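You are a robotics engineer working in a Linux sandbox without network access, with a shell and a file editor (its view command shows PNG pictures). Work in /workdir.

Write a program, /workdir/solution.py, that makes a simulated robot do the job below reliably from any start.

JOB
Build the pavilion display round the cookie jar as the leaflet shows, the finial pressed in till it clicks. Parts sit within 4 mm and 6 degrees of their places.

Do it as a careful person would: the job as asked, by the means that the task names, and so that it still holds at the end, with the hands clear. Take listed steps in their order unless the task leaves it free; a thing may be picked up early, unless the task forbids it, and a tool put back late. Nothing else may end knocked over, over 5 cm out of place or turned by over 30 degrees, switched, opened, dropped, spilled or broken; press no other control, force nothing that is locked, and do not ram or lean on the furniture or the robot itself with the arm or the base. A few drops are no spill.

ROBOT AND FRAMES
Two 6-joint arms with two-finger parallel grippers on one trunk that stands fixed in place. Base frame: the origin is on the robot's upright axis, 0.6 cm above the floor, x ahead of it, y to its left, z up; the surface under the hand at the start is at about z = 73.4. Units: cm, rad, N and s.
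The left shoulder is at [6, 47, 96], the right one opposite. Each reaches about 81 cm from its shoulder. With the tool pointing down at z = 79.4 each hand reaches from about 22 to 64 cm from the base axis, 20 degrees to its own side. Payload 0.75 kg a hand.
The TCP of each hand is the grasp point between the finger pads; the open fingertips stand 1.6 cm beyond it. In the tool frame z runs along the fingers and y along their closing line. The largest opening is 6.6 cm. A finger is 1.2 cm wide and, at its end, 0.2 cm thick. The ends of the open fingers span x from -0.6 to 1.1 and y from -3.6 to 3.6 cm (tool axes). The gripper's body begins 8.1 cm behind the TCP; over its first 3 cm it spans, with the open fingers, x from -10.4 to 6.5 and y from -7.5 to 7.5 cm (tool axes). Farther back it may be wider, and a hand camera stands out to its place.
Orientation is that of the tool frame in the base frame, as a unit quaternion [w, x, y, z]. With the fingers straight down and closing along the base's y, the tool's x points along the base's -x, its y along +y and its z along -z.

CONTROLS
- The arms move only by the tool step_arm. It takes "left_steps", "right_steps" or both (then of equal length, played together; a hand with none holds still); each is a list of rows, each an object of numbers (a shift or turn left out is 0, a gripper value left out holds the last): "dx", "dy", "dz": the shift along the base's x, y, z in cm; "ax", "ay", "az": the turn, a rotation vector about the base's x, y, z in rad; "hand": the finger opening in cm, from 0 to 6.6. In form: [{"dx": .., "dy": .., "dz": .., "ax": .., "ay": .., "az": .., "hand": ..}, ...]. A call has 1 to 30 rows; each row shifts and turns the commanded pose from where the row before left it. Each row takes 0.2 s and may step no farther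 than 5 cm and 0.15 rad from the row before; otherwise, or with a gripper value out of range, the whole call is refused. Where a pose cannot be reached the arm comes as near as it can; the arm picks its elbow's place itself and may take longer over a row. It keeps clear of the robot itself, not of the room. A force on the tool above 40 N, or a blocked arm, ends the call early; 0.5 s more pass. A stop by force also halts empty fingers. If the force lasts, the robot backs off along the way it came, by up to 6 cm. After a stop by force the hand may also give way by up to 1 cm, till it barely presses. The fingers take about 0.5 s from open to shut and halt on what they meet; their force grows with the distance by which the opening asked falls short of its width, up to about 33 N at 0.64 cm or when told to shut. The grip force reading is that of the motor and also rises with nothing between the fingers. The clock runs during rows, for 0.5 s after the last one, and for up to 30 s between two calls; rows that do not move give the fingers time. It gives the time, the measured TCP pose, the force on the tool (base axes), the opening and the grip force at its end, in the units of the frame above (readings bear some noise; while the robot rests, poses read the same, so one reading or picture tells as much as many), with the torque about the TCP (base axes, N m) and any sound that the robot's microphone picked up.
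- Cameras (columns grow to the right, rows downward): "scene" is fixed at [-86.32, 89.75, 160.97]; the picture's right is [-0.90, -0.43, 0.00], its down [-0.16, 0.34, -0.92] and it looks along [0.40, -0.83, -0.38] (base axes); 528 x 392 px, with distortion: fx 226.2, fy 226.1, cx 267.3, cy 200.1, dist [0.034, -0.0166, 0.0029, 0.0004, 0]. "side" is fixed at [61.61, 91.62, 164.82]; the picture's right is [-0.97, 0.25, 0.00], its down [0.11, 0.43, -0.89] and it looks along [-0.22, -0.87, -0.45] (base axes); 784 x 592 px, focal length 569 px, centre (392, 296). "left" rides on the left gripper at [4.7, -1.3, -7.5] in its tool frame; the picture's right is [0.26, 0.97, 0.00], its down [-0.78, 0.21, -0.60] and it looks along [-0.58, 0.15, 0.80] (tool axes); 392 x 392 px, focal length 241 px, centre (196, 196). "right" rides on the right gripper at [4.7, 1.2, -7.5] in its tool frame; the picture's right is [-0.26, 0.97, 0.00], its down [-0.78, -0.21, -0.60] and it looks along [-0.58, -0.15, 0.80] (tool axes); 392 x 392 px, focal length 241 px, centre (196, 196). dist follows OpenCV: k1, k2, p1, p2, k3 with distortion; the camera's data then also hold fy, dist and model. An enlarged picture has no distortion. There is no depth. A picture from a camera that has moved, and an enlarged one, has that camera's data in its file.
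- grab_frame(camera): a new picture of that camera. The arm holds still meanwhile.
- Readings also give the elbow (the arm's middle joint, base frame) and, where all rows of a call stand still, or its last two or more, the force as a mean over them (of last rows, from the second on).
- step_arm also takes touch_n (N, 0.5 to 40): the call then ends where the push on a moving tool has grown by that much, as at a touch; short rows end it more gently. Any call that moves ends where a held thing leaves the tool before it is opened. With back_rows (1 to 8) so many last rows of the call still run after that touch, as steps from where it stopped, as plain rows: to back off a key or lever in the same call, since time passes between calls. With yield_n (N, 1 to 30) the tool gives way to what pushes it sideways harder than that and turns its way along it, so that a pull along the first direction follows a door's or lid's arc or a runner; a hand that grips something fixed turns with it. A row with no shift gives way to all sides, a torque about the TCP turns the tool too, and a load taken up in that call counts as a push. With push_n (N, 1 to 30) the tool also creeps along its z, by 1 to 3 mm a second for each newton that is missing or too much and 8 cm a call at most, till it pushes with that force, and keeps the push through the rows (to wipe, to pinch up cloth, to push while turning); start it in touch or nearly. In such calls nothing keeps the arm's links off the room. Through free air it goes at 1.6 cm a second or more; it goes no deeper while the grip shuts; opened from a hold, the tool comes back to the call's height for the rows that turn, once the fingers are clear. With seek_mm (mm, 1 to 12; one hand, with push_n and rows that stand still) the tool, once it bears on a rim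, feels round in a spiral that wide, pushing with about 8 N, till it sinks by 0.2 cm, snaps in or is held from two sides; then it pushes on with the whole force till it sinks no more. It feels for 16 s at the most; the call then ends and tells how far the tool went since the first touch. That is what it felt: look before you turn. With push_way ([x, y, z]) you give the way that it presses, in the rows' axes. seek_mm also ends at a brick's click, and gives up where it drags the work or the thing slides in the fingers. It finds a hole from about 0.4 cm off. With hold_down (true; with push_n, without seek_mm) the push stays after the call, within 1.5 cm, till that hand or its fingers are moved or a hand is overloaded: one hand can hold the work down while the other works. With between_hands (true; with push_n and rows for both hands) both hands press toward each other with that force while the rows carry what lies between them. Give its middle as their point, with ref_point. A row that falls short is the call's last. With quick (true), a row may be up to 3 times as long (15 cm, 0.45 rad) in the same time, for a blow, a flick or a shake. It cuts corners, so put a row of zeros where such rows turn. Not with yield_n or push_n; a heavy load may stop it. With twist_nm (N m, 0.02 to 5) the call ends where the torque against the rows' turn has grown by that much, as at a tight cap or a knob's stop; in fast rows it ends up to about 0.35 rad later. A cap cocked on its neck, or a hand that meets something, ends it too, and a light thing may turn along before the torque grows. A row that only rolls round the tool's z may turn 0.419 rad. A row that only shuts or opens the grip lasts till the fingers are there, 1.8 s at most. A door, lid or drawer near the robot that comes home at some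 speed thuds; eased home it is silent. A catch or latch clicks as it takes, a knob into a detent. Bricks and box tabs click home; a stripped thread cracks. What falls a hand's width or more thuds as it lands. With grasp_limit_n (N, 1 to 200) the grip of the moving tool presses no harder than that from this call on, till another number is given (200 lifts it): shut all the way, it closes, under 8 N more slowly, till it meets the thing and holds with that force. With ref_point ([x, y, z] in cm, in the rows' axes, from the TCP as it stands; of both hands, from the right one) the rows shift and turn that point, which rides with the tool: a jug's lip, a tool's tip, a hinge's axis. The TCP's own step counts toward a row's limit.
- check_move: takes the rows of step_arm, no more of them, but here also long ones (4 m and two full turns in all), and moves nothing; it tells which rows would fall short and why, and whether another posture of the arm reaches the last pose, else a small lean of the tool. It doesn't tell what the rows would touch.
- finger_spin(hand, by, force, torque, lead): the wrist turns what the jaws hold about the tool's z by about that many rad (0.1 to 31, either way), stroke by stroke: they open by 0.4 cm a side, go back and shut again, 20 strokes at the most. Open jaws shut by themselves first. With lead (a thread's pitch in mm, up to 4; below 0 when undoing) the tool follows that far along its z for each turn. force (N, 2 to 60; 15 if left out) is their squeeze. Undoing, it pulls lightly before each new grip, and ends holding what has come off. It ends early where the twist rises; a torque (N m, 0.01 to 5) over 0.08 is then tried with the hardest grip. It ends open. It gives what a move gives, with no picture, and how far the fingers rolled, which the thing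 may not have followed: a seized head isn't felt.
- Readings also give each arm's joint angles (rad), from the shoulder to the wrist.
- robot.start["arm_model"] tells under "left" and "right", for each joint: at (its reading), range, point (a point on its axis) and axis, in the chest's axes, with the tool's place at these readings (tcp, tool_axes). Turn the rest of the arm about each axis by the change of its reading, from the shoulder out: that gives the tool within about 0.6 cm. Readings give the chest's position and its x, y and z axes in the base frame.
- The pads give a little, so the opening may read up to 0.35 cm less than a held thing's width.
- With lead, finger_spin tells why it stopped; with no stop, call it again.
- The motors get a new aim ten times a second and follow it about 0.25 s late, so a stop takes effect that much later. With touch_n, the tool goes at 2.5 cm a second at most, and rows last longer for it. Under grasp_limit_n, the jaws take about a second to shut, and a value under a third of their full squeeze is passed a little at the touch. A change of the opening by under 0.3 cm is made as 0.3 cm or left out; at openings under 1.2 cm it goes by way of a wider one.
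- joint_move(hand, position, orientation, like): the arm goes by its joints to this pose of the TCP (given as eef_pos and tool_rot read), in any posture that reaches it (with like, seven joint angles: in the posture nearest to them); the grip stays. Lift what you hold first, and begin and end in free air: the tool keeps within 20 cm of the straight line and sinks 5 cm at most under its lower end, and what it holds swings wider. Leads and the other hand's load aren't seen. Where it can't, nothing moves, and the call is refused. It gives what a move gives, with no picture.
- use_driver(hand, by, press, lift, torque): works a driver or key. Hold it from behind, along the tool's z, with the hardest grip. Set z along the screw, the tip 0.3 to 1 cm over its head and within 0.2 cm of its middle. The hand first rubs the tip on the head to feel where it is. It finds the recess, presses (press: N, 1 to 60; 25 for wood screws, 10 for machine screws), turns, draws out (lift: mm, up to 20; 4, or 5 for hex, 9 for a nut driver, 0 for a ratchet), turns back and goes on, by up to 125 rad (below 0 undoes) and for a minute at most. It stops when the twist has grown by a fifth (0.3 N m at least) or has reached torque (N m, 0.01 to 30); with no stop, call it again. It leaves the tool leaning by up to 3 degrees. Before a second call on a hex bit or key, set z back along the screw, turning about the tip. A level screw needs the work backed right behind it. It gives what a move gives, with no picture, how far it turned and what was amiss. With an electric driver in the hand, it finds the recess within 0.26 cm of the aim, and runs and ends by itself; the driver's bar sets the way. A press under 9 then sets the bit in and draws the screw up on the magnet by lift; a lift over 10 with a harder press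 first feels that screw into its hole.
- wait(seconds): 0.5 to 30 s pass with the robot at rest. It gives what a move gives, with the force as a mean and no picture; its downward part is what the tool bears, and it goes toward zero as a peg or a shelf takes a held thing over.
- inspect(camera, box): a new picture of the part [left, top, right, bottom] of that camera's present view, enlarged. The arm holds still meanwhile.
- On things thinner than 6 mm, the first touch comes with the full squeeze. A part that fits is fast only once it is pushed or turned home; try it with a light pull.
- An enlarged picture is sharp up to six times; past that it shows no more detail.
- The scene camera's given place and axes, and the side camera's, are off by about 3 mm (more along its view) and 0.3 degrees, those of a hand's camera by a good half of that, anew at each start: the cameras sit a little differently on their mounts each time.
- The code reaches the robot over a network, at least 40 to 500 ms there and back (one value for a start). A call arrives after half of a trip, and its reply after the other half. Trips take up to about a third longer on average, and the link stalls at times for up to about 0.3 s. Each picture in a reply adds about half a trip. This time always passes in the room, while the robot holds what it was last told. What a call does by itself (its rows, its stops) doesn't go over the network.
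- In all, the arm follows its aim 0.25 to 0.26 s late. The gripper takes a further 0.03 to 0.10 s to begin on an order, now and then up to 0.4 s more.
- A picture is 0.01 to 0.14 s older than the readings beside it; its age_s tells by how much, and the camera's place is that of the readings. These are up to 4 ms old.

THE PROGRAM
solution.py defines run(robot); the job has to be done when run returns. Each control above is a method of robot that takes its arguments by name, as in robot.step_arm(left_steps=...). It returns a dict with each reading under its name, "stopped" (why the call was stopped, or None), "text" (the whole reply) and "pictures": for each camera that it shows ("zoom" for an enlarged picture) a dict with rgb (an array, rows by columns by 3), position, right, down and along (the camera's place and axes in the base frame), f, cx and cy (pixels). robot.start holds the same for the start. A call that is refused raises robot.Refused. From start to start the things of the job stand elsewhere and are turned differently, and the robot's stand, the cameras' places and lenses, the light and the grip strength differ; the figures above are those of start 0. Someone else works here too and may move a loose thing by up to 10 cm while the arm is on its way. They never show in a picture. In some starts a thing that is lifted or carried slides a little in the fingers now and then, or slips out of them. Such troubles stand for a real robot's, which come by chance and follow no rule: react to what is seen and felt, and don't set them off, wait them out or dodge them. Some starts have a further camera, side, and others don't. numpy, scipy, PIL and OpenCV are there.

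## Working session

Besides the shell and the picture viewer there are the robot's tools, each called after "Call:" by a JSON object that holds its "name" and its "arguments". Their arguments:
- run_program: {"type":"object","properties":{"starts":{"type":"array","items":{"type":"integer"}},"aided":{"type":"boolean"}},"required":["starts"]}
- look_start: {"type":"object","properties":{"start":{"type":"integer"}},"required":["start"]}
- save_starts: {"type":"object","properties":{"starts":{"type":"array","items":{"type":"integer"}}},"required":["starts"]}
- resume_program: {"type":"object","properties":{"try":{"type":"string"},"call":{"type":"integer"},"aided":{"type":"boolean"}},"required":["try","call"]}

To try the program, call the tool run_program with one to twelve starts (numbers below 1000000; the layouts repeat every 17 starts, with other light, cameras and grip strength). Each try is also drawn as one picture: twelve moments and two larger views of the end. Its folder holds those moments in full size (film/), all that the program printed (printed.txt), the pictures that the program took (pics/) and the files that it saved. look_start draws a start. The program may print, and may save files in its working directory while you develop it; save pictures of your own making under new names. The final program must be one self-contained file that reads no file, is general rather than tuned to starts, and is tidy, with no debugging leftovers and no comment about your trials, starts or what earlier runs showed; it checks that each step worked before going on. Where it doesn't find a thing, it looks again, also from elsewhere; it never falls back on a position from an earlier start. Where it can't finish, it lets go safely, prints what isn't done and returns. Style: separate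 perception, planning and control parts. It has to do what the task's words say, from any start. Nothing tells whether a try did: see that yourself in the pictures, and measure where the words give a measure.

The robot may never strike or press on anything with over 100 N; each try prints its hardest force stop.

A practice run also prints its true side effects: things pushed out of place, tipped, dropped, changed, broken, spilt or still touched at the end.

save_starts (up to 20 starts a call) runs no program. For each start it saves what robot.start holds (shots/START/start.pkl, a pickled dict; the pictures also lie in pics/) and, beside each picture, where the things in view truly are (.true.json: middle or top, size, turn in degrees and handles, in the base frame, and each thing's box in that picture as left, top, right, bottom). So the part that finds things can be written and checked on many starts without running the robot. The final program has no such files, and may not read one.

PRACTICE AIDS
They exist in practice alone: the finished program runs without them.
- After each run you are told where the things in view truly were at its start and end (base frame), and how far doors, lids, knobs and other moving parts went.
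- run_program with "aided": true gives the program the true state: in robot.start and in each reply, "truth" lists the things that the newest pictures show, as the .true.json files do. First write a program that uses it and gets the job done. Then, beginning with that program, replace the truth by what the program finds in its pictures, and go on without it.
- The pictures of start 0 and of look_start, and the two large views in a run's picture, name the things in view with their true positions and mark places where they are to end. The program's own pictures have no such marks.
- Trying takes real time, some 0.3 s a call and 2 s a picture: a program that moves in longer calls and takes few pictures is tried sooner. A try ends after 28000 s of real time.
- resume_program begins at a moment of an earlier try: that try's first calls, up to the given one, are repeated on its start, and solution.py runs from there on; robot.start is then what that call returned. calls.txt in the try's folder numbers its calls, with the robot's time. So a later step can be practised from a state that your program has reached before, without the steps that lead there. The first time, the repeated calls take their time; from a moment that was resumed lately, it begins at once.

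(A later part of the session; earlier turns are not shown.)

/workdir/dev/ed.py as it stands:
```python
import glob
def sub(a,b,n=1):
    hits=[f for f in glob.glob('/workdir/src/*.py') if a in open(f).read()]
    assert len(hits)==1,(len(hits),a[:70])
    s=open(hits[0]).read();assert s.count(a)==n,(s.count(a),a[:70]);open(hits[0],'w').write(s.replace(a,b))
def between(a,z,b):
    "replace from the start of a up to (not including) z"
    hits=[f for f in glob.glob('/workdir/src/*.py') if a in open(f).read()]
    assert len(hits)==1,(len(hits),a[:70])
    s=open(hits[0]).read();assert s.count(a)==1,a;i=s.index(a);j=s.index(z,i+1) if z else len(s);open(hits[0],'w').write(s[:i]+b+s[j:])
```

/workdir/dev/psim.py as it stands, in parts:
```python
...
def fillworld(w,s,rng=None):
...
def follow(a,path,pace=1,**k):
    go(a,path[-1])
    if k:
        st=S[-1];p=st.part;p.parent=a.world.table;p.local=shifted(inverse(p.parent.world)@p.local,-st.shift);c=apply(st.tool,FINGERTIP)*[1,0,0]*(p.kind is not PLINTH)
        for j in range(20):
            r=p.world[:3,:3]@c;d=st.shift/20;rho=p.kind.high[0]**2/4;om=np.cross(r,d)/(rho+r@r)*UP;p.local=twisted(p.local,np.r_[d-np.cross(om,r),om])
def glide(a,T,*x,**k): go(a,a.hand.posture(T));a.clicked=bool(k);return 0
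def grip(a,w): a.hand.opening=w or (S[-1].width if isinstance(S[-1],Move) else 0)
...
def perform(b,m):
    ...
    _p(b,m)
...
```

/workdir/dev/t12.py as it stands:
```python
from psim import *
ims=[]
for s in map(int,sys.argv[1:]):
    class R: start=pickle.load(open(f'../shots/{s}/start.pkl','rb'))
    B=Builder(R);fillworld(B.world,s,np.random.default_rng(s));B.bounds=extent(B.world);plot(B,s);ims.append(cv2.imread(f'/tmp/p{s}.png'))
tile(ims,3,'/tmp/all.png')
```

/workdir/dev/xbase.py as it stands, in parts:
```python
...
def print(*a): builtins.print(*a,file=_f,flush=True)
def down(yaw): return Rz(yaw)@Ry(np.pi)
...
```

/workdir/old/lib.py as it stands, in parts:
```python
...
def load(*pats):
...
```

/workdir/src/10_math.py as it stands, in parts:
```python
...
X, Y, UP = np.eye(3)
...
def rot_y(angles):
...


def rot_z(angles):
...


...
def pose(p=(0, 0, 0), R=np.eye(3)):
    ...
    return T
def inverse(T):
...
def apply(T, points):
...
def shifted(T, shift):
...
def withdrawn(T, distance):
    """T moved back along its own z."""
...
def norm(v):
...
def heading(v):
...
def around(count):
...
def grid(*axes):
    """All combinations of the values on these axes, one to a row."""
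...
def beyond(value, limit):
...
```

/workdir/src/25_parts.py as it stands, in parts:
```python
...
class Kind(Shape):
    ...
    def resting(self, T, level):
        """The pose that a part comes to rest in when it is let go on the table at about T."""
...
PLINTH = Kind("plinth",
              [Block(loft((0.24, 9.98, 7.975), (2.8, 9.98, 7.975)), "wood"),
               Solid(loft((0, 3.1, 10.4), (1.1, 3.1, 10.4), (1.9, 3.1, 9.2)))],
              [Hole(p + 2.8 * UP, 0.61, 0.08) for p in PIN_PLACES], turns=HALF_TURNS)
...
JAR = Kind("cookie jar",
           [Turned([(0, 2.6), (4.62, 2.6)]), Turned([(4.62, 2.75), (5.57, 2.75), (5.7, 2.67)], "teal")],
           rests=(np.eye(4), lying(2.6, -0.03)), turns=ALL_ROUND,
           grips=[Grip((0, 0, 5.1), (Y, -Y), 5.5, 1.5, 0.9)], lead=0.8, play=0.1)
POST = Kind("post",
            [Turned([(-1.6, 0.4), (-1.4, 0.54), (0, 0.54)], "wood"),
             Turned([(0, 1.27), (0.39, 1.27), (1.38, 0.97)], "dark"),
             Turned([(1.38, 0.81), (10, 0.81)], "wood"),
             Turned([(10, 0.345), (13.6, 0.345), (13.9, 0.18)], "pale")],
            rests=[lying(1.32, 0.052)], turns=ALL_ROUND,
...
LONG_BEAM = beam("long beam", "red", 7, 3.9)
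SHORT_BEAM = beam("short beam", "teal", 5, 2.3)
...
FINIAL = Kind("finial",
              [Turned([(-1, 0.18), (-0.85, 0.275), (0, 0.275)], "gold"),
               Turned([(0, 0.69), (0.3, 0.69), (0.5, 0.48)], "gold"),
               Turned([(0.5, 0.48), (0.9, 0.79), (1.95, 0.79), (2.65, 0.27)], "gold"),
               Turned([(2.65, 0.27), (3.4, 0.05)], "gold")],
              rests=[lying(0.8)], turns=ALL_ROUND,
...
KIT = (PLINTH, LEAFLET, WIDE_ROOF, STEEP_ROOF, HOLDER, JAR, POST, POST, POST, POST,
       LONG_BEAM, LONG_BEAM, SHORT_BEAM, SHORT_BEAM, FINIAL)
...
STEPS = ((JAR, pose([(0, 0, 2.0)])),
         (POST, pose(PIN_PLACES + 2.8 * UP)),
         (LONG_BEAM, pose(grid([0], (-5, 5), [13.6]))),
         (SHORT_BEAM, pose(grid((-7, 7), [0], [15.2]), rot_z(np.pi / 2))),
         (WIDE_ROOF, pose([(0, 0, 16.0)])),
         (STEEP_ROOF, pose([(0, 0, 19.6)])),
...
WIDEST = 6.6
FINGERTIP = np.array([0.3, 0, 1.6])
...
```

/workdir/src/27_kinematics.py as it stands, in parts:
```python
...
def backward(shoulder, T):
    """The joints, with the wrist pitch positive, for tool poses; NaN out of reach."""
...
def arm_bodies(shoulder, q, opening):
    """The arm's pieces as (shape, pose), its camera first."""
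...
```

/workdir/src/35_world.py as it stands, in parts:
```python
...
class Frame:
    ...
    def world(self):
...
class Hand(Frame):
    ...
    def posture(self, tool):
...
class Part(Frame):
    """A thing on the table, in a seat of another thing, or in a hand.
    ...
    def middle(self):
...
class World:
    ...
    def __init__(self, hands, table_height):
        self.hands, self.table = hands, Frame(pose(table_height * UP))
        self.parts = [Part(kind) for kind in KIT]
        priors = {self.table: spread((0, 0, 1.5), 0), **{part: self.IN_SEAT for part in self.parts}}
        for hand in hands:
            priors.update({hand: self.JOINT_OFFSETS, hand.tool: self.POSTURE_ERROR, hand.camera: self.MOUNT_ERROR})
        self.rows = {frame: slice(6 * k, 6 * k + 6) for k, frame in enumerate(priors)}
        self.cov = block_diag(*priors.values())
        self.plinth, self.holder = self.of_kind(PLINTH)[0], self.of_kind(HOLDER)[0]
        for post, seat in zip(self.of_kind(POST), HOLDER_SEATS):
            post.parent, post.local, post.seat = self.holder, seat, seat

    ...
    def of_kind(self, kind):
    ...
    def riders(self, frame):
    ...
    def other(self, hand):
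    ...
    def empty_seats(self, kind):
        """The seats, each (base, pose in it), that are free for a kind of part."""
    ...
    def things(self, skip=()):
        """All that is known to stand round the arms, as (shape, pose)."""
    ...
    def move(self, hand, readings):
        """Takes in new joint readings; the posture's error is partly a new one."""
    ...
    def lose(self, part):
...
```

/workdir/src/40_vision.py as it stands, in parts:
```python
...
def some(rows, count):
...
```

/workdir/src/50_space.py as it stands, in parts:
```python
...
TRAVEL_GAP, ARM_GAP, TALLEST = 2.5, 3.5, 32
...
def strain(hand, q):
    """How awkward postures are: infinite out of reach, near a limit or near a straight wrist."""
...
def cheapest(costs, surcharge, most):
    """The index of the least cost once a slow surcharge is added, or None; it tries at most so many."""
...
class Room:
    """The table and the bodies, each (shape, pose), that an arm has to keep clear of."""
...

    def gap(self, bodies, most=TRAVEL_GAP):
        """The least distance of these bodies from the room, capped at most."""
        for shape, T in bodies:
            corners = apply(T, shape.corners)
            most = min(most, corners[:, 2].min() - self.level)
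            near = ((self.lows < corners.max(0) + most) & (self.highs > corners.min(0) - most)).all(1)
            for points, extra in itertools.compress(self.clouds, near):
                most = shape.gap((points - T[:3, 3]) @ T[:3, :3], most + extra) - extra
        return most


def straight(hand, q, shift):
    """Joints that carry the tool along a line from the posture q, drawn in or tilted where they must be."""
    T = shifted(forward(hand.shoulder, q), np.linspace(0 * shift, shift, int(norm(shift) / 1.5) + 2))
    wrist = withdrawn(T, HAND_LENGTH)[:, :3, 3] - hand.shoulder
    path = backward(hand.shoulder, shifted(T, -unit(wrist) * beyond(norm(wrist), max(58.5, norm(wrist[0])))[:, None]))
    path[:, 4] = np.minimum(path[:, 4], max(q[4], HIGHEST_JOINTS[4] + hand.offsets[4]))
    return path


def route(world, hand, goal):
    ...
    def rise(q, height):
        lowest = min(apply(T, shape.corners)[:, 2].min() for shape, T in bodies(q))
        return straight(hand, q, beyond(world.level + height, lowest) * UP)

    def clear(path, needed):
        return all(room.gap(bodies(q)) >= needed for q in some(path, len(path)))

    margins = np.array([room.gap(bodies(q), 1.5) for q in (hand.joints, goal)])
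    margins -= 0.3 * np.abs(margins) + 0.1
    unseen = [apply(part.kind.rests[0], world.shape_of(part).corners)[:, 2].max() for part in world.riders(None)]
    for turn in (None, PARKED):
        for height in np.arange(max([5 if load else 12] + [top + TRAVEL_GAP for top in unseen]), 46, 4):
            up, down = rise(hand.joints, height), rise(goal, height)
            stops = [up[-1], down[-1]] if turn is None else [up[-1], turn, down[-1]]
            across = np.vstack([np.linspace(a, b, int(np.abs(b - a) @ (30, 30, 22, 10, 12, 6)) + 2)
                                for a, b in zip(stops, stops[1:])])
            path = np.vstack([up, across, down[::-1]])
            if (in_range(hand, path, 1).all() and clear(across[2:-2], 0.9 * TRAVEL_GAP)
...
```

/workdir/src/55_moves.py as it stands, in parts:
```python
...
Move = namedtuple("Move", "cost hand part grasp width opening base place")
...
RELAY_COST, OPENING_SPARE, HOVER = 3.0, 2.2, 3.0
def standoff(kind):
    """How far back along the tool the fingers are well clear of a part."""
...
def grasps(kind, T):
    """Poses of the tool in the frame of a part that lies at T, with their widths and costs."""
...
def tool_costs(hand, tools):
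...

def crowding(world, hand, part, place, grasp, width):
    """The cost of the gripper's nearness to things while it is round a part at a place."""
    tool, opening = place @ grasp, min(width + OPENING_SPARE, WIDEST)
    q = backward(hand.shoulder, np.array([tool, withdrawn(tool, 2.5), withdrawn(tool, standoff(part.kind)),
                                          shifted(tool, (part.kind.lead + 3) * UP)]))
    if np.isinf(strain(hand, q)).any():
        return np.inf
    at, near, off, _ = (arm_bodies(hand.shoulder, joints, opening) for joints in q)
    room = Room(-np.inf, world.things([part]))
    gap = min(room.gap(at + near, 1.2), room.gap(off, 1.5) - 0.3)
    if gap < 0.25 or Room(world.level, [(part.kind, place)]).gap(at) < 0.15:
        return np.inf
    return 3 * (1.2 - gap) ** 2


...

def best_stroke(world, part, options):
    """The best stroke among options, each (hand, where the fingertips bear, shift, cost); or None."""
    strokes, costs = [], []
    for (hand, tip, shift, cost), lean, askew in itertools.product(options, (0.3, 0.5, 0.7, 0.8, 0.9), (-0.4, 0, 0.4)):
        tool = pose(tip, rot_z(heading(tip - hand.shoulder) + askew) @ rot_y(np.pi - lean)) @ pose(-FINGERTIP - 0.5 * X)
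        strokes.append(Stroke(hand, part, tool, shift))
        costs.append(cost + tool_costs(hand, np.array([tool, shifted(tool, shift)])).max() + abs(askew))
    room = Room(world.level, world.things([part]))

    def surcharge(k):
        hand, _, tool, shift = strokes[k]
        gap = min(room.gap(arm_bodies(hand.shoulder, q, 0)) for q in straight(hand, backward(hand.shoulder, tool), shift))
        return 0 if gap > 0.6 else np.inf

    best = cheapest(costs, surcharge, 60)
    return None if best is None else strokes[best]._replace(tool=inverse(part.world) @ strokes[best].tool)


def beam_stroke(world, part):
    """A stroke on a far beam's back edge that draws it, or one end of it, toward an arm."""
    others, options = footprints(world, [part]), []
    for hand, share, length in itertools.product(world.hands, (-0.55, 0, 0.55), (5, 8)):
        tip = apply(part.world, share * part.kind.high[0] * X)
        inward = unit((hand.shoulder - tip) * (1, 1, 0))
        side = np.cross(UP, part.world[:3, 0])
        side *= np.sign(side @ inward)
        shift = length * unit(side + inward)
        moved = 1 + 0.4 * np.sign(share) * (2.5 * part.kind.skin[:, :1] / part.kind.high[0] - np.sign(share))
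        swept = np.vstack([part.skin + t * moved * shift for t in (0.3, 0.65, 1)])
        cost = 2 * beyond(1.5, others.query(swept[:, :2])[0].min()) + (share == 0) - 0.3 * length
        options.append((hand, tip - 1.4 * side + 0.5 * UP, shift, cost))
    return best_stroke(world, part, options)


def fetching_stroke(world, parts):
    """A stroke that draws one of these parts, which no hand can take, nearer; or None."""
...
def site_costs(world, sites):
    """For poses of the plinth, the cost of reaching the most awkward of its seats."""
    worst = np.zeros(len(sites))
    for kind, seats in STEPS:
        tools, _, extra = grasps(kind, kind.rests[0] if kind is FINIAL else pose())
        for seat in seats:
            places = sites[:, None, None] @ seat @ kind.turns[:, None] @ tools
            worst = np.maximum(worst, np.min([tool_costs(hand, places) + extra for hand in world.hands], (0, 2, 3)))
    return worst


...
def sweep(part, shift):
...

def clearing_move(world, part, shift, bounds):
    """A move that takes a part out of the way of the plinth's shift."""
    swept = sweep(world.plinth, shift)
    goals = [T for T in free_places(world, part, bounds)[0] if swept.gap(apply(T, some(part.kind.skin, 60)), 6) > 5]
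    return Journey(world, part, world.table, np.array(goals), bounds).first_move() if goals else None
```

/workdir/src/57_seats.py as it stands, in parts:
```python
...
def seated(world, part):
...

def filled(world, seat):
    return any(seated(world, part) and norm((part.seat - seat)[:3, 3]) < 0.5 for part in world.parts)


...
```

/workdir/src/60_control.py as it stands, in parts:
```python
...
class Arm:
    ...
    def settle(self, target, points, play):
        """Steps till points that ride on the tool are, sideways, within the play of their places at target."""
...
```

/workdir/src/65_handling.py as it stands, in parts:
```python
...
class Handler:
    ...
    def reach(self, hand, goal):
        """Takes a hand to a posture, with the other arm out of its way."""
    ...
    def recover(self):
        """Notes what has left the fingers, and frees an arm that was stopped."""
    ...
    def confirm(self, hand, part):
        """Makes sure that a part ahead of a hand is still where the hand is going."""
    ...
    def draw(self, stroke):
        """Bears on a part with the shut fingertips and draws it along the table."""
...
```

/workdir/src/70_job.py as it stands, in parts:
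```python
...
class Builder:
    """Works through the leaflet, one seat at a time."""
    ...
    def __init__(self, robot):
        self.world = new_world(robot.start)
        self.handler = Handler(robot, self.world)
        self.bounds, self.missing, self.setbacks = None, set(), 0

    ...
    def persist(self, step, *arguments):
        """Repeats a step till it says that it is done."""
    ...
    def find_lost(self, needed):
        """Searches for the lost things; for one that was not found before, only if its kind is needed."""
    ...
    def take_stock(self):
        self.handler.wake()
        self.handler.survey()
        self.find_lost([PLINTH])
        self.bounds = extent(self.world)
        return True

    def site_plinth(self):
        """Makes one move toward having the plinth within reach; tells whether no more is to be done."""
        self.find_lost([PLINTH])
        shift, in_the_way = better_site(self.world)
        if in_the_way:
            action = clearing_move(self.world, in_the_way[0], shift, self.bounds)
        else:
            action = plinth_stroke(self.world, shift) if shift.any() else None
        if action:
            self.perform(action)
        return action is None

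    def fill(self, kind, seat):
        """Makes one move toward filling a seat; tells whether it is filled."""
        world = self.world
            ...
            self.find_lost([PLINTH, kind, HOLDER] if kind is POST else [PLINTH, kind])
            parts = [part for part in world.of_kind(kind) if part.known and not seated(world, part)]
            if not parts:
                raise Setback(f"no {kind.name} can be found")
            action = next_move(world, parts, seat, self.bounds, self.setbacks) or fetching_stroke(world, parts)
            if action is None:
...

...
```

View /tmp/all.png

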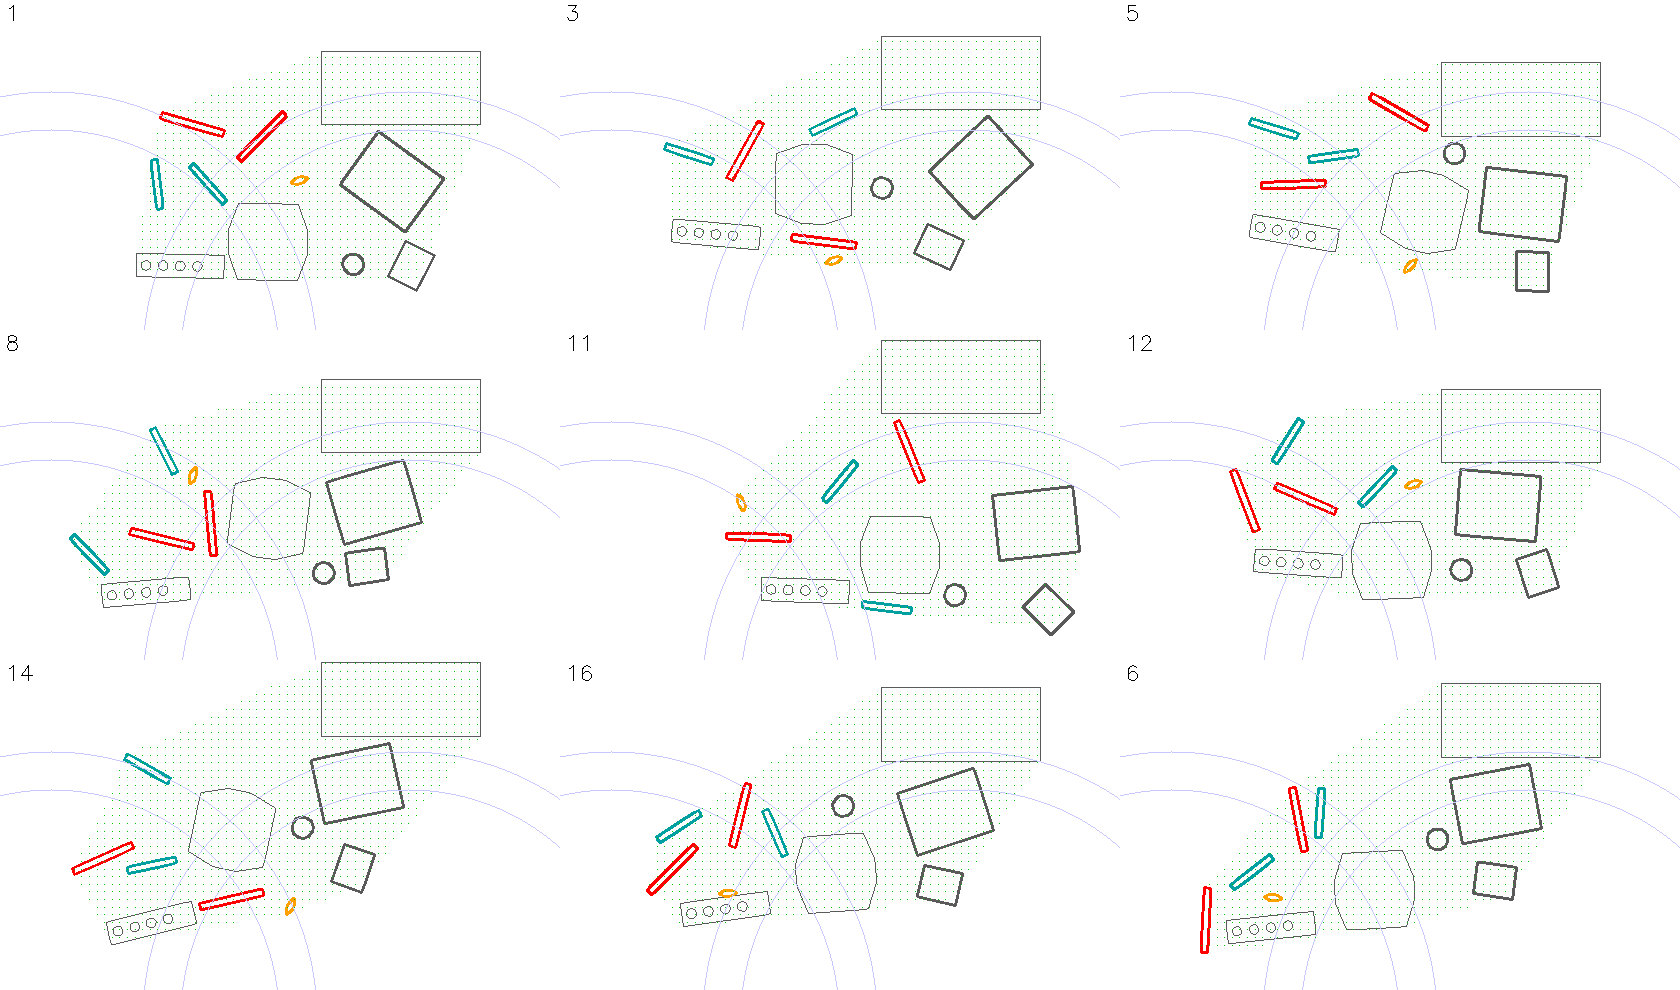

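```bash
cd /workdir/dev; cp -r ../src ../old/src_ctx5; cat > e1.py <<'E'
from ed import *
between('def crowding(world','def best_stroke','''def crowding(room, hand, kind, place, grasp, width):
    """The cost of the gripper's nearness to things while it is round a part at a place, and as it leaves."""
    tool, opening = place @ grasp, min(width + OPENING_SPARE, WIDEST)
    q = backward(hand.shoulder, np.array([tool, withdrawn(tool, 2.5), withdrawn(tool, standoff(kind)),
                                          shifted(tool, (kind.lead + HOVER) * UP)]))
    if np.isinf(strain(hand, q)).any():
        return np.inf
    at, near, *away = (arm_bodies(hand.shoulder, joints, opening) for joints in [*q[:2], *straight(hand, q[2], 12 * UP)[::3]])
    if Room(room.level, [(kind, place)]).gap(at) < 0.15:
        return np.inf
    gap = room.gap_to_things(at + near, 1.2)
    if gap > 0.25:
        gap = room.gap_to_things(sum(away, []), gap + 0.4) - 0.4
    return 3 * (1.2 - gap) ** 2 if gap > 0.25 else np.inf


def foreseen(world, part):
    """The other things, each (shape, pose), as they will stand when the leaflet comes to a part."""
    earlier = dict(itertools.takewhile(lambda step: step[0] is not part.kind, STEPS))
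    built = [(kind, world.plinth.world @ seat) for kind, seats in earlier.items() for seat in seats]
    return built + world.things([part] + [other for other in world.parts if other.kind in earlier])


def footprints(things):
    return cKDTree(np.vstack([apply(T, shape.skin)[:, :2] for shape, T in things]))


def extent(world):
    """The edges, each (outward normal, offset), of the stretch of table that the known things stand on."""
    points = np.vstack([part.skin for part in world.riders(world.table)])
    return ConvexHull(points[points[:, 2] < world.level + 1, :2]).equations


def free_places(world, part, things):
    """Poses on the table, among the things, where a part could lie as it lies now; and their costs."""
    kind = part.kind
    lying_now = kind.resting(part.world, world.level)
    lying_now = shifted(lying_now, -apply(lying_now, kind.middle) * (1, 1, 0))
    tries = grid(np.arange(22, 70, 3), np.arange(-81, 60, 3), [0], around(16))
    tries = tries[(tries[:, :2] @ world.bounds[:, :2].T + world.bounds[:, 2] < -1).all(1)]
    places = pose(tries[:, :3], rot_z(tries[:, 3])) @ lying_now
    outline = (places[:, None] @ pose(np.vstack([some(kind.corners, 16), some(kind.skin, 16)])))[..., :2, 3]
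    space = footprints(things).query(outline, distance_upper_bound=4)[0].min(1)
    return places[space > 1.8], 0.4 * beyond(4, space[space > 1.8])


class Journey:
    """The cheapest way to bring a part to one of some goals, setting it down up to twice on the way.

    Its table holds a cost for each scene, hand, place and grasp. Places that look alike share a station.
    The scenes are the things that stand about; the last leg is made in the last scene, the others in the first.
    Crowding is slow to work out, so it is added only for entries that the cheapest way uses.
    A whim above zero varies the choice of grasp, for when the usual one has failed.
    """

    START, GOAL = 0, 1

    def __init__(self, world, part, base, goals, whim=0, scenes=None):
        self.world, self.part, kind = world, part, part.kind
        scenes = scenes or [world.things([part])]
        self.rooms = [Room(world.level, things) for things in scenes]
        self.grasps, self.widths, extra = grasps(kind, part.world)
        extra = extra + min(whim, 3) * np.random.default_rng(whim).random(len(extra))
        alike = kind.turns[part.world[2, :3] @ kind.turns[:, :3, :3] @ part.world[2, :3] > 0.98]
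        stations = [(None, part.world @ alike, 0), (base, goals, 0)]
        stations += [(rack, rack.world @ seat @ kind.turns, 1)
                     for rack, seat in world.empty_seats(kind) if rack is world.holder]
        if part.parent is world.table:
            stations += [(world.table, [T], cost) for T, cost in zip(*free_places(world, part, sum(scenes, [])))]
        self.bases, places, costs = zip(*stations)
        self.places = np.concatenate(places)
        self.station = np.repeat(np.arange(len(places)), [len(p) for p in places])
        table = np.array([tool_costs(hand, self.places[:, None] @ self.grasps) for hand in world.hands])
        table += np.array(costs)[self.station, None] + np.where(self.station == self.GOAL, 1.5, 0.5)[:, None] * extra
        self.table = np.array([table] * len(scenes), np.float32)

    def first_move(self):
        checked = set()
        for _ in range(1500):
            cost, entries = self._cheapest()
            if np.isinf(cost):
                break
            if checked.issuperset(entries):
                return self._move(cost, *entries[:2])
            for scene, hand, place, grasp in set(entries) - checked:
                self.table[scene, hand, place, grasp] += crowding(
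                    self.rooms[scene], self.world.hands[hand], self.part.kind,
                    self.places[place], self.grasps[grasp], self.widths[grasp])
            checked.update(entries)
        return None

    def _cheapest(self):
        """The least cost, and the table's entries for each picking up and setting down."""
        firsts = np.flatnonzero(np.diff(self.station, prepend=-1))
        onward, legs, costs = np.where(self.station == self.GOAL, 0, np.inf).astype(np.float32), [], []
        for scene in (len(self.rooms) - 1, 0, 0):
            setting = self.table[scene] + onward[:, None]
            picking = self.table[scene] + setting.min(1, keepdims=True)
            least = np.minimum.reduceat(picking.min((0, 2)), firsts)
            onward = np.where(self.station > self.GOAL, RELAY_COST + least[self.station], np.inf)
            legs.append((scene, picking, setting))
            costs.append(least[self.START])
        station, entries = self.START, []
        for scene, picking, setting in legs[np.argmin(costs)::-1]:
            here = picking[:, self.station == station]
            hand, place, grasp = np.unravel_index(np.argmin(here), here.shape)
            end = np.argmin(setting[hand, :, grasp])
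            entries += [(scene, hand, firsts[station] + place, grasp), (scene, hand, end, grasp)]
            station = self.station[end]
        return min(costs), entries

    def _move(self, cost, picking, setting):
        (_, hand, start, grasp), end = picking, setting[2]
        turn, base = inverse(self.part.world) @ self.places[start], self.bases[self.station[end]]
        return Move(cost, self.world.hands[hand], self.part, turn @ self.grasps[grasp], self.widths[grasp],
                    min(self.widths[grasp] + OPENING_SPARE, WIDEST),
                    base, inverse(base.world) @ self.places[end] @ inverse(turn))


def move_toward(world, part, seats, whim, scenes=None):
    """The first move of the best way to bring a part to any of these seats on the plinth, or None."""
    goals = (world.plinth.world @ seats[..., None, :, :] @ part.kind.turns).reshape(-1, 4, 4)
    return Journey(world, part, world.plinth, goals, whim, scenes).first_move()


def next_move(world, parts, seat, whim):
    """The best move toward filling a seat with any of these parts, or None."""
    moves = [move_toward(world, part, seat, whim) for part in parts]
    return min(filter(None, moves), key=lambda move: move.cost, default=None)


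def staging_action(world, whim):
    """A move or a stroke for a part that the pavilion would shut off from the hands; or None."""
    for kind, seats in STEPS[2:]:
        for part in loose(world, kind):
            now, later = world.things([part]), foreseen(world, part)
            late, early = (move_toward(world, part, seats, whim, scenes) for scenes in ([later], [now, later]))
            if early and early.base is world.table and (late is None or early.cost < late.cost - 1.5):
                return early
            stroke = None if early or late else fetching_stroke(world, [part])
            if stroke:
                return stroke
    return None


''')
sub('others, options = footprints(world, [part]), []','others, options = footprints(world.things([part])), []')
between('def clearing_move',None,'''def clearing_move(world, part, shift):
    """A move that takes a part out of the way of the plinth's shift."""
    swept, (places, _) = sweep(world.plinth, shift), free_places(world, part, world.things([part]))
    goals = [T for T in places if swept.gap(apply(T, some(part.kind.skin, 60)), 6) > 5]
    return Journey(world, part, world.table, np.array(goals)).first_move() if goals else None


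''')
between('    def gap(self, bodies, most=TRAVEL_GAP)','def straight','''    def gap(self, bodies, most=TRAVEL_GAP):
        """The least distance of these bodies from the room, capped at most."""
        lowest = min(apply(T, shape.corners)[:, 2].min() for shape, T in bodies)
        return self.gap_to_things(bodies, min(most, lowest - self.level))

    def gap_to_things(self, bodies, most):
        for shape, T in bodies:
            corners = apply(T, shape.corners)
            near = ((self.lows < corners.max(0) + most) & (self.highs > corners.min(0) - most)).all(1)
            for points, extra in itertools.compress(self.clouds, near):
                most = shape.gap((points - T[:3, 3]) @ T[:3, :3], most + extra) - extra
        return most


''')
sub('''    margins -= 0.3 * np.abs(margins) + 0.1
''','''    margins = np.minimum(margins - 0.3 * np.abs(margins) - 0.1, 0.45)
''')
sub('''def filled(world, seat):''','''def loose(world, kind):
    return [part for part in world.of_kind(kind) if part.known and not seated(world, part)]


def filled(world, seat):''')
sub('''        self.parts = [Part(kind) for kind in KIT]
''','''        self.parts, self.bounds = [Part(kind) for kind in KIT], None
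''')
sub('self.bounds, self.missing, self.setbacks = None, set(), 0','self.missing, self.setbacks = set(), 0')
sub('self.bounds = extent(self.world)','self.world.bounds = extent(self.world)')
sub('in_the_way[0], shift, self.bounds)','in_the_way[0], shift)')
sub('[part for part in world.of_kind(kind) if part.known and not seated(world, part)]\n            if not','loose(world, kind)\n            if not')
sub('next_move(world, parts, seat, self.bounds, self.setbacks)','next_move(world, parts, seat, self.setbacks)')
sub('''        for kind, seats in STEPS:
            for seat in far_first''','''        for kind, seats in STEPS:
            if kind is POST:
                with suppress(Setback):
                    self.persist(self.stage_parts)
            for seat in far_first''')
sub('''    def fill(self, kind, seat):''','''    def stage_parts(self):
        """Makes one move toward having all parts where they stay within reach; tells whether no more is to be done."""
        self.find_lost([PLINTH])
        action = staging_action(self.world, self.setbacks)
        if action:
            self.perform(action)
        return action is None

    def fill(self, kind, seat):''')
E
python e1.py; sed -i 's/B\.bounds/w.bounds/g' psim.py; sed -i 's/B\.bounds/B.world.bounds/' t12.py
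(python psim.py 0 1 2 3 4 5 6 7 8 > /tmp/a.txt 2>&1 & python psim.py 9 10 11 12 13 14 15 16 > /tmp/b.txt 2>&1; wait); cat /tmp/a.txt /tmp/b.txt
```

```text
0 ok 10s co:r0(0.1) DRAW-sh:r[-7. -4.] po:r0(0.1) po:r0(0.1) po:r0(0.3) po:r1(0.5) lo:r0(0.0) lo:r6(0.6)* lo:r0(0.1) sh:r0(0.1) sh:r1(0.4) wi:r0(0.0) st:r0(0.0) fi:l7(0.3>0.3)* fi:r3(0.9>0.7)
1 ok 10s co:r0(0.1) DRAW-lo:r[-6. -5.] DRAW-lo:l[-5.  2.] sh:r6(0.6)* po:r0(0.3) po:r1(0.4) po:l0(0.1) po:l2(0.5) lo:r2(0.5) lo:l11(0.8)* lo:r2(0.6) sh:r0(0.0) sh:l1(0.4) wi:r0(0.0) st:r0(0.0) fi:r2(0.6>1.0)
2 ok 14s st:r0(0.0)* lo:r2(0.5)* DRAW-pl:r[-12.  -2.] co:r0(0.1) DRAW-sh:l[-5.  6.] po:r1(0.5) po:r1(0.6) po:l2(0.8) po:r5(0.9) lo:r7(0.5)* lo:r3(0.7) lo:l4(0.1)* lo:r0(0.0) sh:r2(0.3) sh:l4(0.5)* sh:r0(0.1) wi:r1(0.4) st:r5(0.0)* st:r2(0.8) fi:r4(0.1>1.4)
3 FAIL 8s co:r0(0.3) po:l2(0.6) po:l1(0.3) po:r5(0.9) po:l4(0.9) lo:r4(0.7) lo:l5(0.5)* lo:r1(0.3) sh:l4(0.6) <NO SHORT BEAM CAN BE BROUGHT TO ITS SEAT>
4 ok 26s co:r0(0.0) DRAW-lo:r[-5. -2.] po:r0(0.0) po:r0(0.1) po:r1(0.3) po:r1(0.5) lo:r1(0.5) lo:l4(0.3)* lo:r1(0.3) sh:r0(0.0) sh:r4(0.6) wi:r0(0.0) st:r0(0.1) fi:r7(0.3>0.3)* fi:r2(0.6>1.0)
5 FAIL 17s co:r0(0.1) DRAW-lo:r[-5.  0.] DRAW-sh:l[-8.  3.] fi:r5(0.3>0.3)* po:r1(0.6) po:l2(0.6) po:r3(0.8) po:r5(0.9) lo:l4(0.1)* lo:r0(0.0) <NO LONG BEAM CAN BE BROUGHT TO ITS SEAT>
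6 ok 12s co:r0(0.0) po:l1(0.4) po:r2(0.6) po:l0(0.1) po:l1(0.4) lo:l1(0.4) DRAW-lo:l[-3.  4.] lo:l19(0.1)* lo:l16(0.8)* lo:r7(0.6) sh:l3(0.6) sh:l7(0.5) wi:r1(0.1) st:r1(0.3) fi:l2(0.6>1.0)
7 ok 9s co:r1(0.3) DRAW-sh:l[-7.  4.] po:l2(0.6) po:r2(0.6) po:l0(0.1) po:l2(0.5) lo:l1(0.5) lo:l5(0.3)* lo:r1(0.3) sh:l5(0.9) sh:l2(0.6) wi:r1(0.5) st:r2(0.6) fi:l3(0.6>1.0)
8 ok 10s co:r0(0.1) DRAW-sh:l[-6.  6.] po:r2(0.8) po:l1(0.4) po:r5(1.1) po:l6(0.9) lo:l5(0.0)* lo:r1(0.4) lo:l5(0.8) sh:l3(0.9) sh:l4(0.3)* sh:r0(0.0) wi:r1(0.3) st:r1(0.6) fi:l7(0.6>0.6)* fi:r2(0.5>1.1)
9 ok 11s co:r0(0.1) DRAW-sh:l[-8.  0.] po:r1(0.6) po:r0(0.3) po:r1(0.5) po:r2(0.6) lo:l7(0.1)* lo:r2(0.6) lo:l5(0.5)* lo:r0(0.1) sh:l5(0.3)* sh:r2(0.4) sh:l4(0.4)* sh:r0(0.1) wi:r1(0.5) st:r2(0.6) fi:l6(0.0>0.0)* fi:r2(0.6>1.0)
10 ok 10s co:r0(0.1) DRAW-sh:r[-5. -2.] DRAW-sh:r[-7. -3.] po:r0(0.1) po:r0(0.3) po:r1(0.5) po:r2(0.6) lo:r0(0.0) lo:r4(0.4) sh:r1(0.3) sh:r3(0.6) wi:r0(0.0) st:r0(0.0) fi:l6(0.1>0.1)* fi:r2(0.6>1.0)
11 ok 14s co:r0(0.1) sh:r6(0.3)* DRAW-sh:r[-6. -5.] po:r0(0.0) po:r0(0.0) po:r0(0.1) po:r0(0.1) lo:r1(0.4) lo:r3(0.6) sh:r0(0.0) sh:r2(0.1) wi:r0(0.0) st:r0(0.1) fi:l6(0.3>0.3)* fi:r2(0.6>1.0)
12 ok 17s co:r0(0.0) DRAW-lo:l[-4.  2.] DRAW-sh:r[-6. -5.] sh:r4(0.5)* fi:r7(0.3>0.3)* po:r1(0.5) po:r2(0.6) po:l0(0.3) po:l4(0.9) lo:l3(0.8) DRAW-lo:l[-6.  6.] lo:l13(0.7)* lo:r6(0.6) sh:r0(0.1) sh:l4(0.8) wi:r0(0.0) st:r0(0.1) fi:r2(0.6>1.0)
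13 ok 8s co:r0(0.0) po:r0(0.1) po:r0(0.3) po:r1(0.5) po:r2(0.6) lo:r0(0.0) lo:r5(0.8) sh:l5(0.0)* sh:r0(0.0) sh:r5(0.8) wi:r0(0.1) st:r0(0.1) fi:r4(0.3>1.3)
14 FAIL 11s DRAW-pl:r[-4.  0.] co:r1(0.4) DRAW-sh:l[-7.  4.] po:l2(0.6) po:r2(0.6) po:l0(0.1) po:l1(0.6) lo:r6(0.0)* lo:r3(0.7) lo:l2(0.6) sh:l1(0.6) sh:l5(0.1)* sh:r1(0.3) wi:r7(0.5)* wi:r2(0.8) <NO STEEP ROOF CAN BE BROUGHT TO ITS SEAT>
15 ok 11s co:r0(0.1) po:r0(0.0) po:r0(0.1) po:r0(0.3) po:r1(0.5) lo:l4(0.3)* lo:r0(0.1) lo:l4(0.3)* lo:r0(0.3) sh:l4(0.3)* sh:r0(0.1) sh:r6(0.8) wi:r0(0.0) st:r0(0.1) fi:r4(0.6>1.0)
16 FAIL 20s co:r1(0.5) sh:r8(0.6)* po:r1(0.6) po:r3(0.8) po:l1(0.5) po:r5(0.9) lo:l6(0.5)* lo:r2(0.6) lo:l8(0.3)* lo:r2(0.6) sh:r1(0.3) sh:l2(0.8) wi:r0(0.1) st:r1(0.3) <NO FINIAL CAN BE BROUGHT TO ITS SEAT>
```

```bash
cd /workdir/dev; cat > t13.py <<'E'
from psim import *
import lib
def setup(s):
    class R: start=pickle.load(open(f'../shots/{s}/start.pkl','rb'))
    B=Builder(R);fillworld(B.world,s,np.random.default_rng(s));B.take_stock();return B
_bs=lib.best_stroke
def bs(world,part,options):
    for op in options:
        hand,tip,shift,c=op
        res=[]
        for lean in (0.5,0.7,0.8,0.9,1.0,1.1):
            tool = pose(tip, rot_z(heading(tip - hand.shoulder)) @ rot_y(np.pi - lean)) @ pose(-FINGERTIP - 0.5 * X)
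            k=tool_costs(hand,np.array([tool,shifted(tool,shift)])).max()
            if np.isfinite(k): res.append((lean,round(k,1),round(min(Room(world.level, world.things([part])).gap(arm_bodies(hand.shoulder, q, 0)) for q in straight(hand, backward(hand.shoulder, tool), shift)),1)))
        if norm(shift)<6: print(hand.name,tip,f'r {norm((tip-hand.shoulder)[:2]):.1f}',shift,round(c,1),np.array(res).tolist())
    return _bs(world,part,options)
if __name__=='__main__':
  for s,k in((3,SHORT_BEAM),(5,LONG_BEAM)):
    B=setup(s);w=B.world;B.fill(JAR,STEPS[0][1][0])
    with suppress(Setback): B.persist(B.stage_parts)
    p=max(w.of_kind(k),key=lambda p:p.middle[0]);print(s,p.middle,heading(p.world[:3,0]),w.level,[h.shoulder for h in w.hands])
    lib.best_stroke=bs;lib.beam_stroke(w,p);lib.best_stroke=_bs
E
python t13.py
```

```text
3 [ 67.9 -11.4  75.2] -1.1344640137963142 74.39999999999999 [array([ 6., 47., 96.]), array([  6., -47.,  96.])]
left [67.663 -7.578 75.7  ] r 82.3 [-4.942  0.757  0.   ] 1.5 []
left [ 69.169 -10.808  75.7  ] r 85.6 [-4.936  0.797  0.   ] 2.5 []
left [ 70.675 -14.038  75.7  ] r 88.9 [-4.93   0.833  0.   ] -1.5 []
right [67.663 -7.578 75.7  ] r 73.2 [-4.379 -2.414  0.   ] 1.5 []
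right [ 69.169 -10.808  75.7  ] r 72.8 [-4.437 -2.305  0.   ] 2.4 []
right [ 70.675 -14.038  75.7  ] r 72.6 [-4.493 -2.194  0.   ] -1.5 []
5 [ 66.956 -13.93   75.6  ] 0.6050359360336284 74.8 [array([ 6., 47., 96.]), array([  6., -47.,  96.])]
left [ 63.917 -17.734  76.1  ] r 86.9 [-3.099  3.924  0.   ] 0.8 []
left [ 67.753 -15.081  76.1  ] r 87.6 [-3.203  3.839  0.   ] -0.5 []
left [ 71.589 -12.429  76.1  ] r 88.5 [-3.303  3.754  0.   ] -1.5 []
right [ 63.917 -17.734  76.1  ] r 64.9 [-4.859  1.18   0.   ] 1.3 [[0.5, 0.7, 1.3]]
right [ 67.753 -15.081  76.1  ] r 69.5 [-4.863  1.161  0.   ] 0.8 []
right [ 71.589 -12.429  76.1  ] r 74.1 [-4.867  1.144  0.   ] -1.5 []
```

```bash
cd /workdir/dev; cat > e1.py <<'E'
from ed import *
between('# The shut fingertips come down','RELAY_COST, OPENING','''# The shut fingertips bear on a part and draw it along by shift. tools: the tool's poses, in the part's frame.
Stroke = namedtuple("Stroke", "hand part tools shift")

''')
between('def best_stroke','def beam_stroke','''def best_stroke(world, part, options):
    """The best stroke among options, each (hand, where the fingertips bear, shift, cost); or None."""
    strokes, costs, progress = [], [], np.linspace(0, 1, 8)
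    for hand, tip, shift, cost in options:
        for lean, righting, askew in grid((0.3, 0.5, 0.7, 0.8, 0.9), (0, 0.2, 0.4), (-0.4, 0, 0.4)):
            turns = rot_z(heading(tip - hand.shoulder) + askew) @ rot_y(np.pi - lean + righting * progress)
            tools = pose(tip + np.outer(progress, shift), turns) @ pose(-FINGERTIP - 0.5 * X)
            strokes.append(Stroke(hand, part, inverse(part.world) @ tools, shift))
            costs.append(cost + tool_costs(hand, tools).max() + righting + abs(askew))
    room = Room(world.level, world.things([part]))

    def surcharge(k):
        shoulder = strokes[k].hand.shoulder
        gap = min(room.gap(arm_bodies(shoulder, q, 0)) for q in backward(shoulder, part.world @ strokes[k].tools))
        return 0 if gap > 0.6 else np.inf

    best = cheapest(costs, surcharge, 150)
    return None if best is None else strokes[best]


''')
between('    def draw(self, stroke):',None,'''    def draw(self, stroke):
        """Bears on a part with the shut fingertips and draws it along the table."""
        hand, part, arm = stroke.hand, stroke.part, self.arms[stroke.hand]
        self.reach(hand, hand.posture(shifted(part.world @ stroke.tools[0], 4 * UP)))
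        self.confirm(hand, part)
        arm.grip(0)
        tools = part.world @ stroke.tools
        arm.settle(shifted(tools[0], 3 * UP), [FINGERTIP], 0.2)
        arm.glide(shifted(tools[0], -0.3 * UP), 0.5, 4)
        path = hand.posture(shifted(tools, (hand.tool.world - tools[0])[:3, 3]))
        part.local = shifted(part.local, stroke.shift)
        self.world.lose(part)
        arm.adrift = True
        arm.follow(path, 0.1, push_n=4, push_way=[0, 0, -1])
        self.recover()


''')
between('def site_costs','    def in_the_way','''def site_costs(world, sites):
    """For poses of the plinth, the cost of reaching the most awkward of its seats."""
    worst = np.zeros(len(sites))
    for kind, seats in STEPS:
        held, _, extra = grasps(kind, kind.rests[0] if kind is FINIAL else pose())
        for seat in seats:
            tools = sites[:, None, None] @ seat @ kind.turns[:, None] @ held
            tools = np.array([tools, shifted(tools, (kind.lead + HOVER) * UP)])
            worst = np.maximum(worst, np.min([tool_costs(hand, tools).max(0) + extra for hand in world.hands], (0, 2, 3)))
    return worst


def better_site(world):
    """A shift that brings the plinth's seats within easy reach, and the things in its way."""
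    plinth, easy, bearable = world.plinth, 1.3, 4.0
    if site_costs(world, plinth.world[None])[0] < bearable:
        return np.zeros(3), []
    shifts = grid(np.arange(-18, 1, 2), np.arange(-18, 19, 2), [0])
    costs = 2 * beyond(site_costs(world, shifted(plinth.world, shifts)), easy) + 0.12 * norm(shifts)

''')
E
python e1.py; sed -i 's/apply(st.tool,/apply(st.tools[0],/' psim.py
cat > t14.py <<'E'
from t13 import *
B=setup(16);w=B.world;p=w.of_kind(FINIAL)[0];th=foreseen(w,p);room=Room(w.level,th)
print(apply(inverse(w.holder.world),apply(p.world,[(0,0,-1),(0,0,1.4),(0,0,3.4)])))
h=w.hands[0]
for g,wd,e in zip(*grasps(FINIAL,p.world)):
    T=p.world@g;c=tool_costs(h,T)
    if np.isfinite(c): print(wd,T[:3,2],round(float(c),1),round(room.gap_to_things(arm_bodies(h.shoulder,backward(h.shoulder,T),min(wd+2.2,6.6)),2),2),round(Room(w.level,[(FINIAL,p.world)]).gap(arm_bodies(h.shoulder,backward(h.shoulder,T),min(wd+2.2,6.6))),2),crowding(room,h,FINIAL,p.world,g,wd))
E
python t14.py;  (python psim.py 2 3 > /tmp/a.txt 2>&1 & python psim.py 5 14 > /tmp/b.txt 2>&1; wait); cat /tmp/a.txt /tmp/b.txt
```

```text
[[ 3.356  3.785  0.8  ]
 [ 0.966  3.994  0.8  ]
 [-1.027  4.168  0.8  ]]
1.6 [-0.036  0.681 -0.732] 1.7 -0.49 0.28 inf
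1.6 [-0.03   0.564 -0.825] 1.1 -0.32 0.28 inf
1.6 [-0.023  0.434 -0.9  ] 0.9 -0.31 0.28 inf
1.6 [-0.015  0.295 -0.955] 0.8 -0.3 0.28 inf
1.6 [-0.008  0.149 -0.989] 0.6 -0.37 0.28 inf
1.6 [-0.  0. -1.] 0.6 -0.39 0.28 inf
1.6 [ 0.008 -0.149 -0.989] 0.5 -0.39 0.28 inf
1.6 [ 0.015 -0.295 -0.955] 0.7 -0.39 0.29 inf
1.6 [ 0.023 -0.434 -0.9  ] 1.0 -0.43 0.29 inf
1.6 [ 0.03  -0.564 -0.825] 1.1 -0.44 0.3 inf
1.6 [ 0.036 -0.681 -0.732] 1.1 -0.46 0.01 inf
1.6 [ 0.041 -0.782 -0.622] 1.4 -0.88 -2.12 inf
1.6 [ 0.045 -0.866 -0.498] 1.8 -0.99 -4.19 inf
1.6 [ 0.045 -0.866 -0.498] 2.6 -1.08 -0.74 inf
1.6 [ 0.041 -0.782 -0.622] 2.1 -0.81 0.28 inf
1.6 [ 0.036 -0.681 -0.732] 1.6 -0.44 0.28 inf
1.6 [ 0.03  -0.564 -0.825] 1.4 -0.43 0.28 inf
1.6 [ 0.023 -0.434 -0.9  ] 1.0 -0.39 0.28 inf
1.6 [ 0.015 -0.295 -0.955] 0.5 -0.39 0.28 inf
1.6 [ 0.008 -0.149 -0.989] 0.1 -0.39 0.28 inf
1.6 [-0.  0. -1.] 0.1 -0.36 0.28 inf
1.6 [-0.008  0.149 -0.989] 0.1 -0.31 0.28 inf
1.6 [-0.015  0.295 -0.955] 0.1 -0.3 0.29 inf
1.6 [-0.023  0.434 -0.9  ] 0.3 -0.31 0.29 inf
1.6 [-0.03   0.564 -0.825] 0.5 -0.42 0.3 inf
1.6 [-0.036  0.681 -0.732] 1.3 -0.57 0.01 inf
4.4 [ 0.681  0.036 -0.732] 1.6 -0.49 0.28 inf
4.4 [ 0.564  0.03  -0.825] 1.3 -0.25 0.28 inf
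4.4 [ 0.434  0.023 -0.9  ] 0.9 -0.25 0.28 inf
4.4 [ 0.295  0.015 -0.955] 0.5 -0.25 0.28 inf
4.4 [ 0.149  0.008 -0.989] 0.1 -0.2 0.28 inf
4.4 [-0.  0. -1.] 0.1 -0.18 0.28 inf
4.4 [-0.149 -0.008 -0.989] 0.1 0.0 0.28 inf
4.4 [-0.295 -0.015 -0.955] 0.2 0.12 0.29 inf
4.4 [-0.434 -0.023 -0.9  ] 0.3 0.15 0.29 inf
4.4 [-0.564 -0.03  -0.825] 0.5 0.14 0.3 inf
4.4 [-0.681 -0.036 -0.732] 1.1 0.19 0.01 inf
4.4 [-0.681 -0.036 -0.732] 1.6 0.19 0.28 inf
4.4 [-0.564 -0.03  -0.825] 1.1 0.17 0.28 inf
4.4 [-0.434 -0.023 -0.9  ] 0.9 0.15 0.28 inf
4.4 [-0.295 -0.015 -0.955] 0.8 0.05 0.28 inf
4.4 [-0.149 -0.008 -0.989] 0.6 -0.14 0.28 inf
4.4 [-0.  0. -1.] 0.5 -0.2 0.28 inf
4.4 [ 0.149  0.008 -0.989] 0.5 -0.25 0.28 inf
4.4 [ 0.295  0.015 -0.955] 0.7 -0.25 0.29 inf
4.4 [ 0.434  0.023 -0.9  ] 0.9 -0.25 0.29 inf
4.4 [ 0.564  0.03  -0.825] 1.0 -0.49 0.3 inf
4.4 [ 0.681  0.036 -0.732] 1.1 -0.49 0.01 inf
2 ok 18s st:r0(0.0)* lo:r2(0.5)* DRAW-pl:r[-14.  -6.] co:r0(0.0) DRAW-sh:l[-5.  6.] po:r1(0.5) po:r1(0.6) po:r3(0.8) po:r5(0.9) lo:r1(0.5) lo:l4(0.1)* lo:r0(0.0) sh:r1(0.1) sh:l4(0.4)* sh:r0(0.0) wi:r0(0.1) st:r1(0.3) fi:r4(0.0>1.6)
3 FAIL 8s co:r0(0.3) po:l2(0.6) po:l1(0.3) po:r5(0.9) po:l4(0.9) lo:r4(0.7) lo:l5(0.5)* lo:r1(0.3) sh:l4(0.6) <NO SHORT BEAM CAN BE BROUGHT TO ITS SEAT>
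5 FAIL 22s co:r0(0.1) DRAW-lo:r[-5.  0.] DRAW-sh:l[-8.  3.] fi:r5(0.3>0.3)* po:r1(0.6) po:l2(0.6) po:r3(0.8) po:r5(0.9) lo:l4(0.1)* lo:r0(0.0) DRAW-lo:r[-5.  1.] <NO LONG BEAM CAN BE BROUGHT TO ITS SEAT>
14 ok 15s co:r0(0.1)* DRAW-pl:r[-4. -6.] co:r0(0.3) DRAW-sh:l[-7.  4.] po:r2(0.8) po:l1(0.4) po:r3(0.8) po:l3(0.8) lo:l5(0.1)* lo:r2(0.6) lo:l4(0.0)* lo:r0(0.3) sh:l2(0.6) sh:l3(0.0)* sh:r0(0.1) wi:r4(0.6) st:r2(0.8) fi:r3(0.6>1.0)
```

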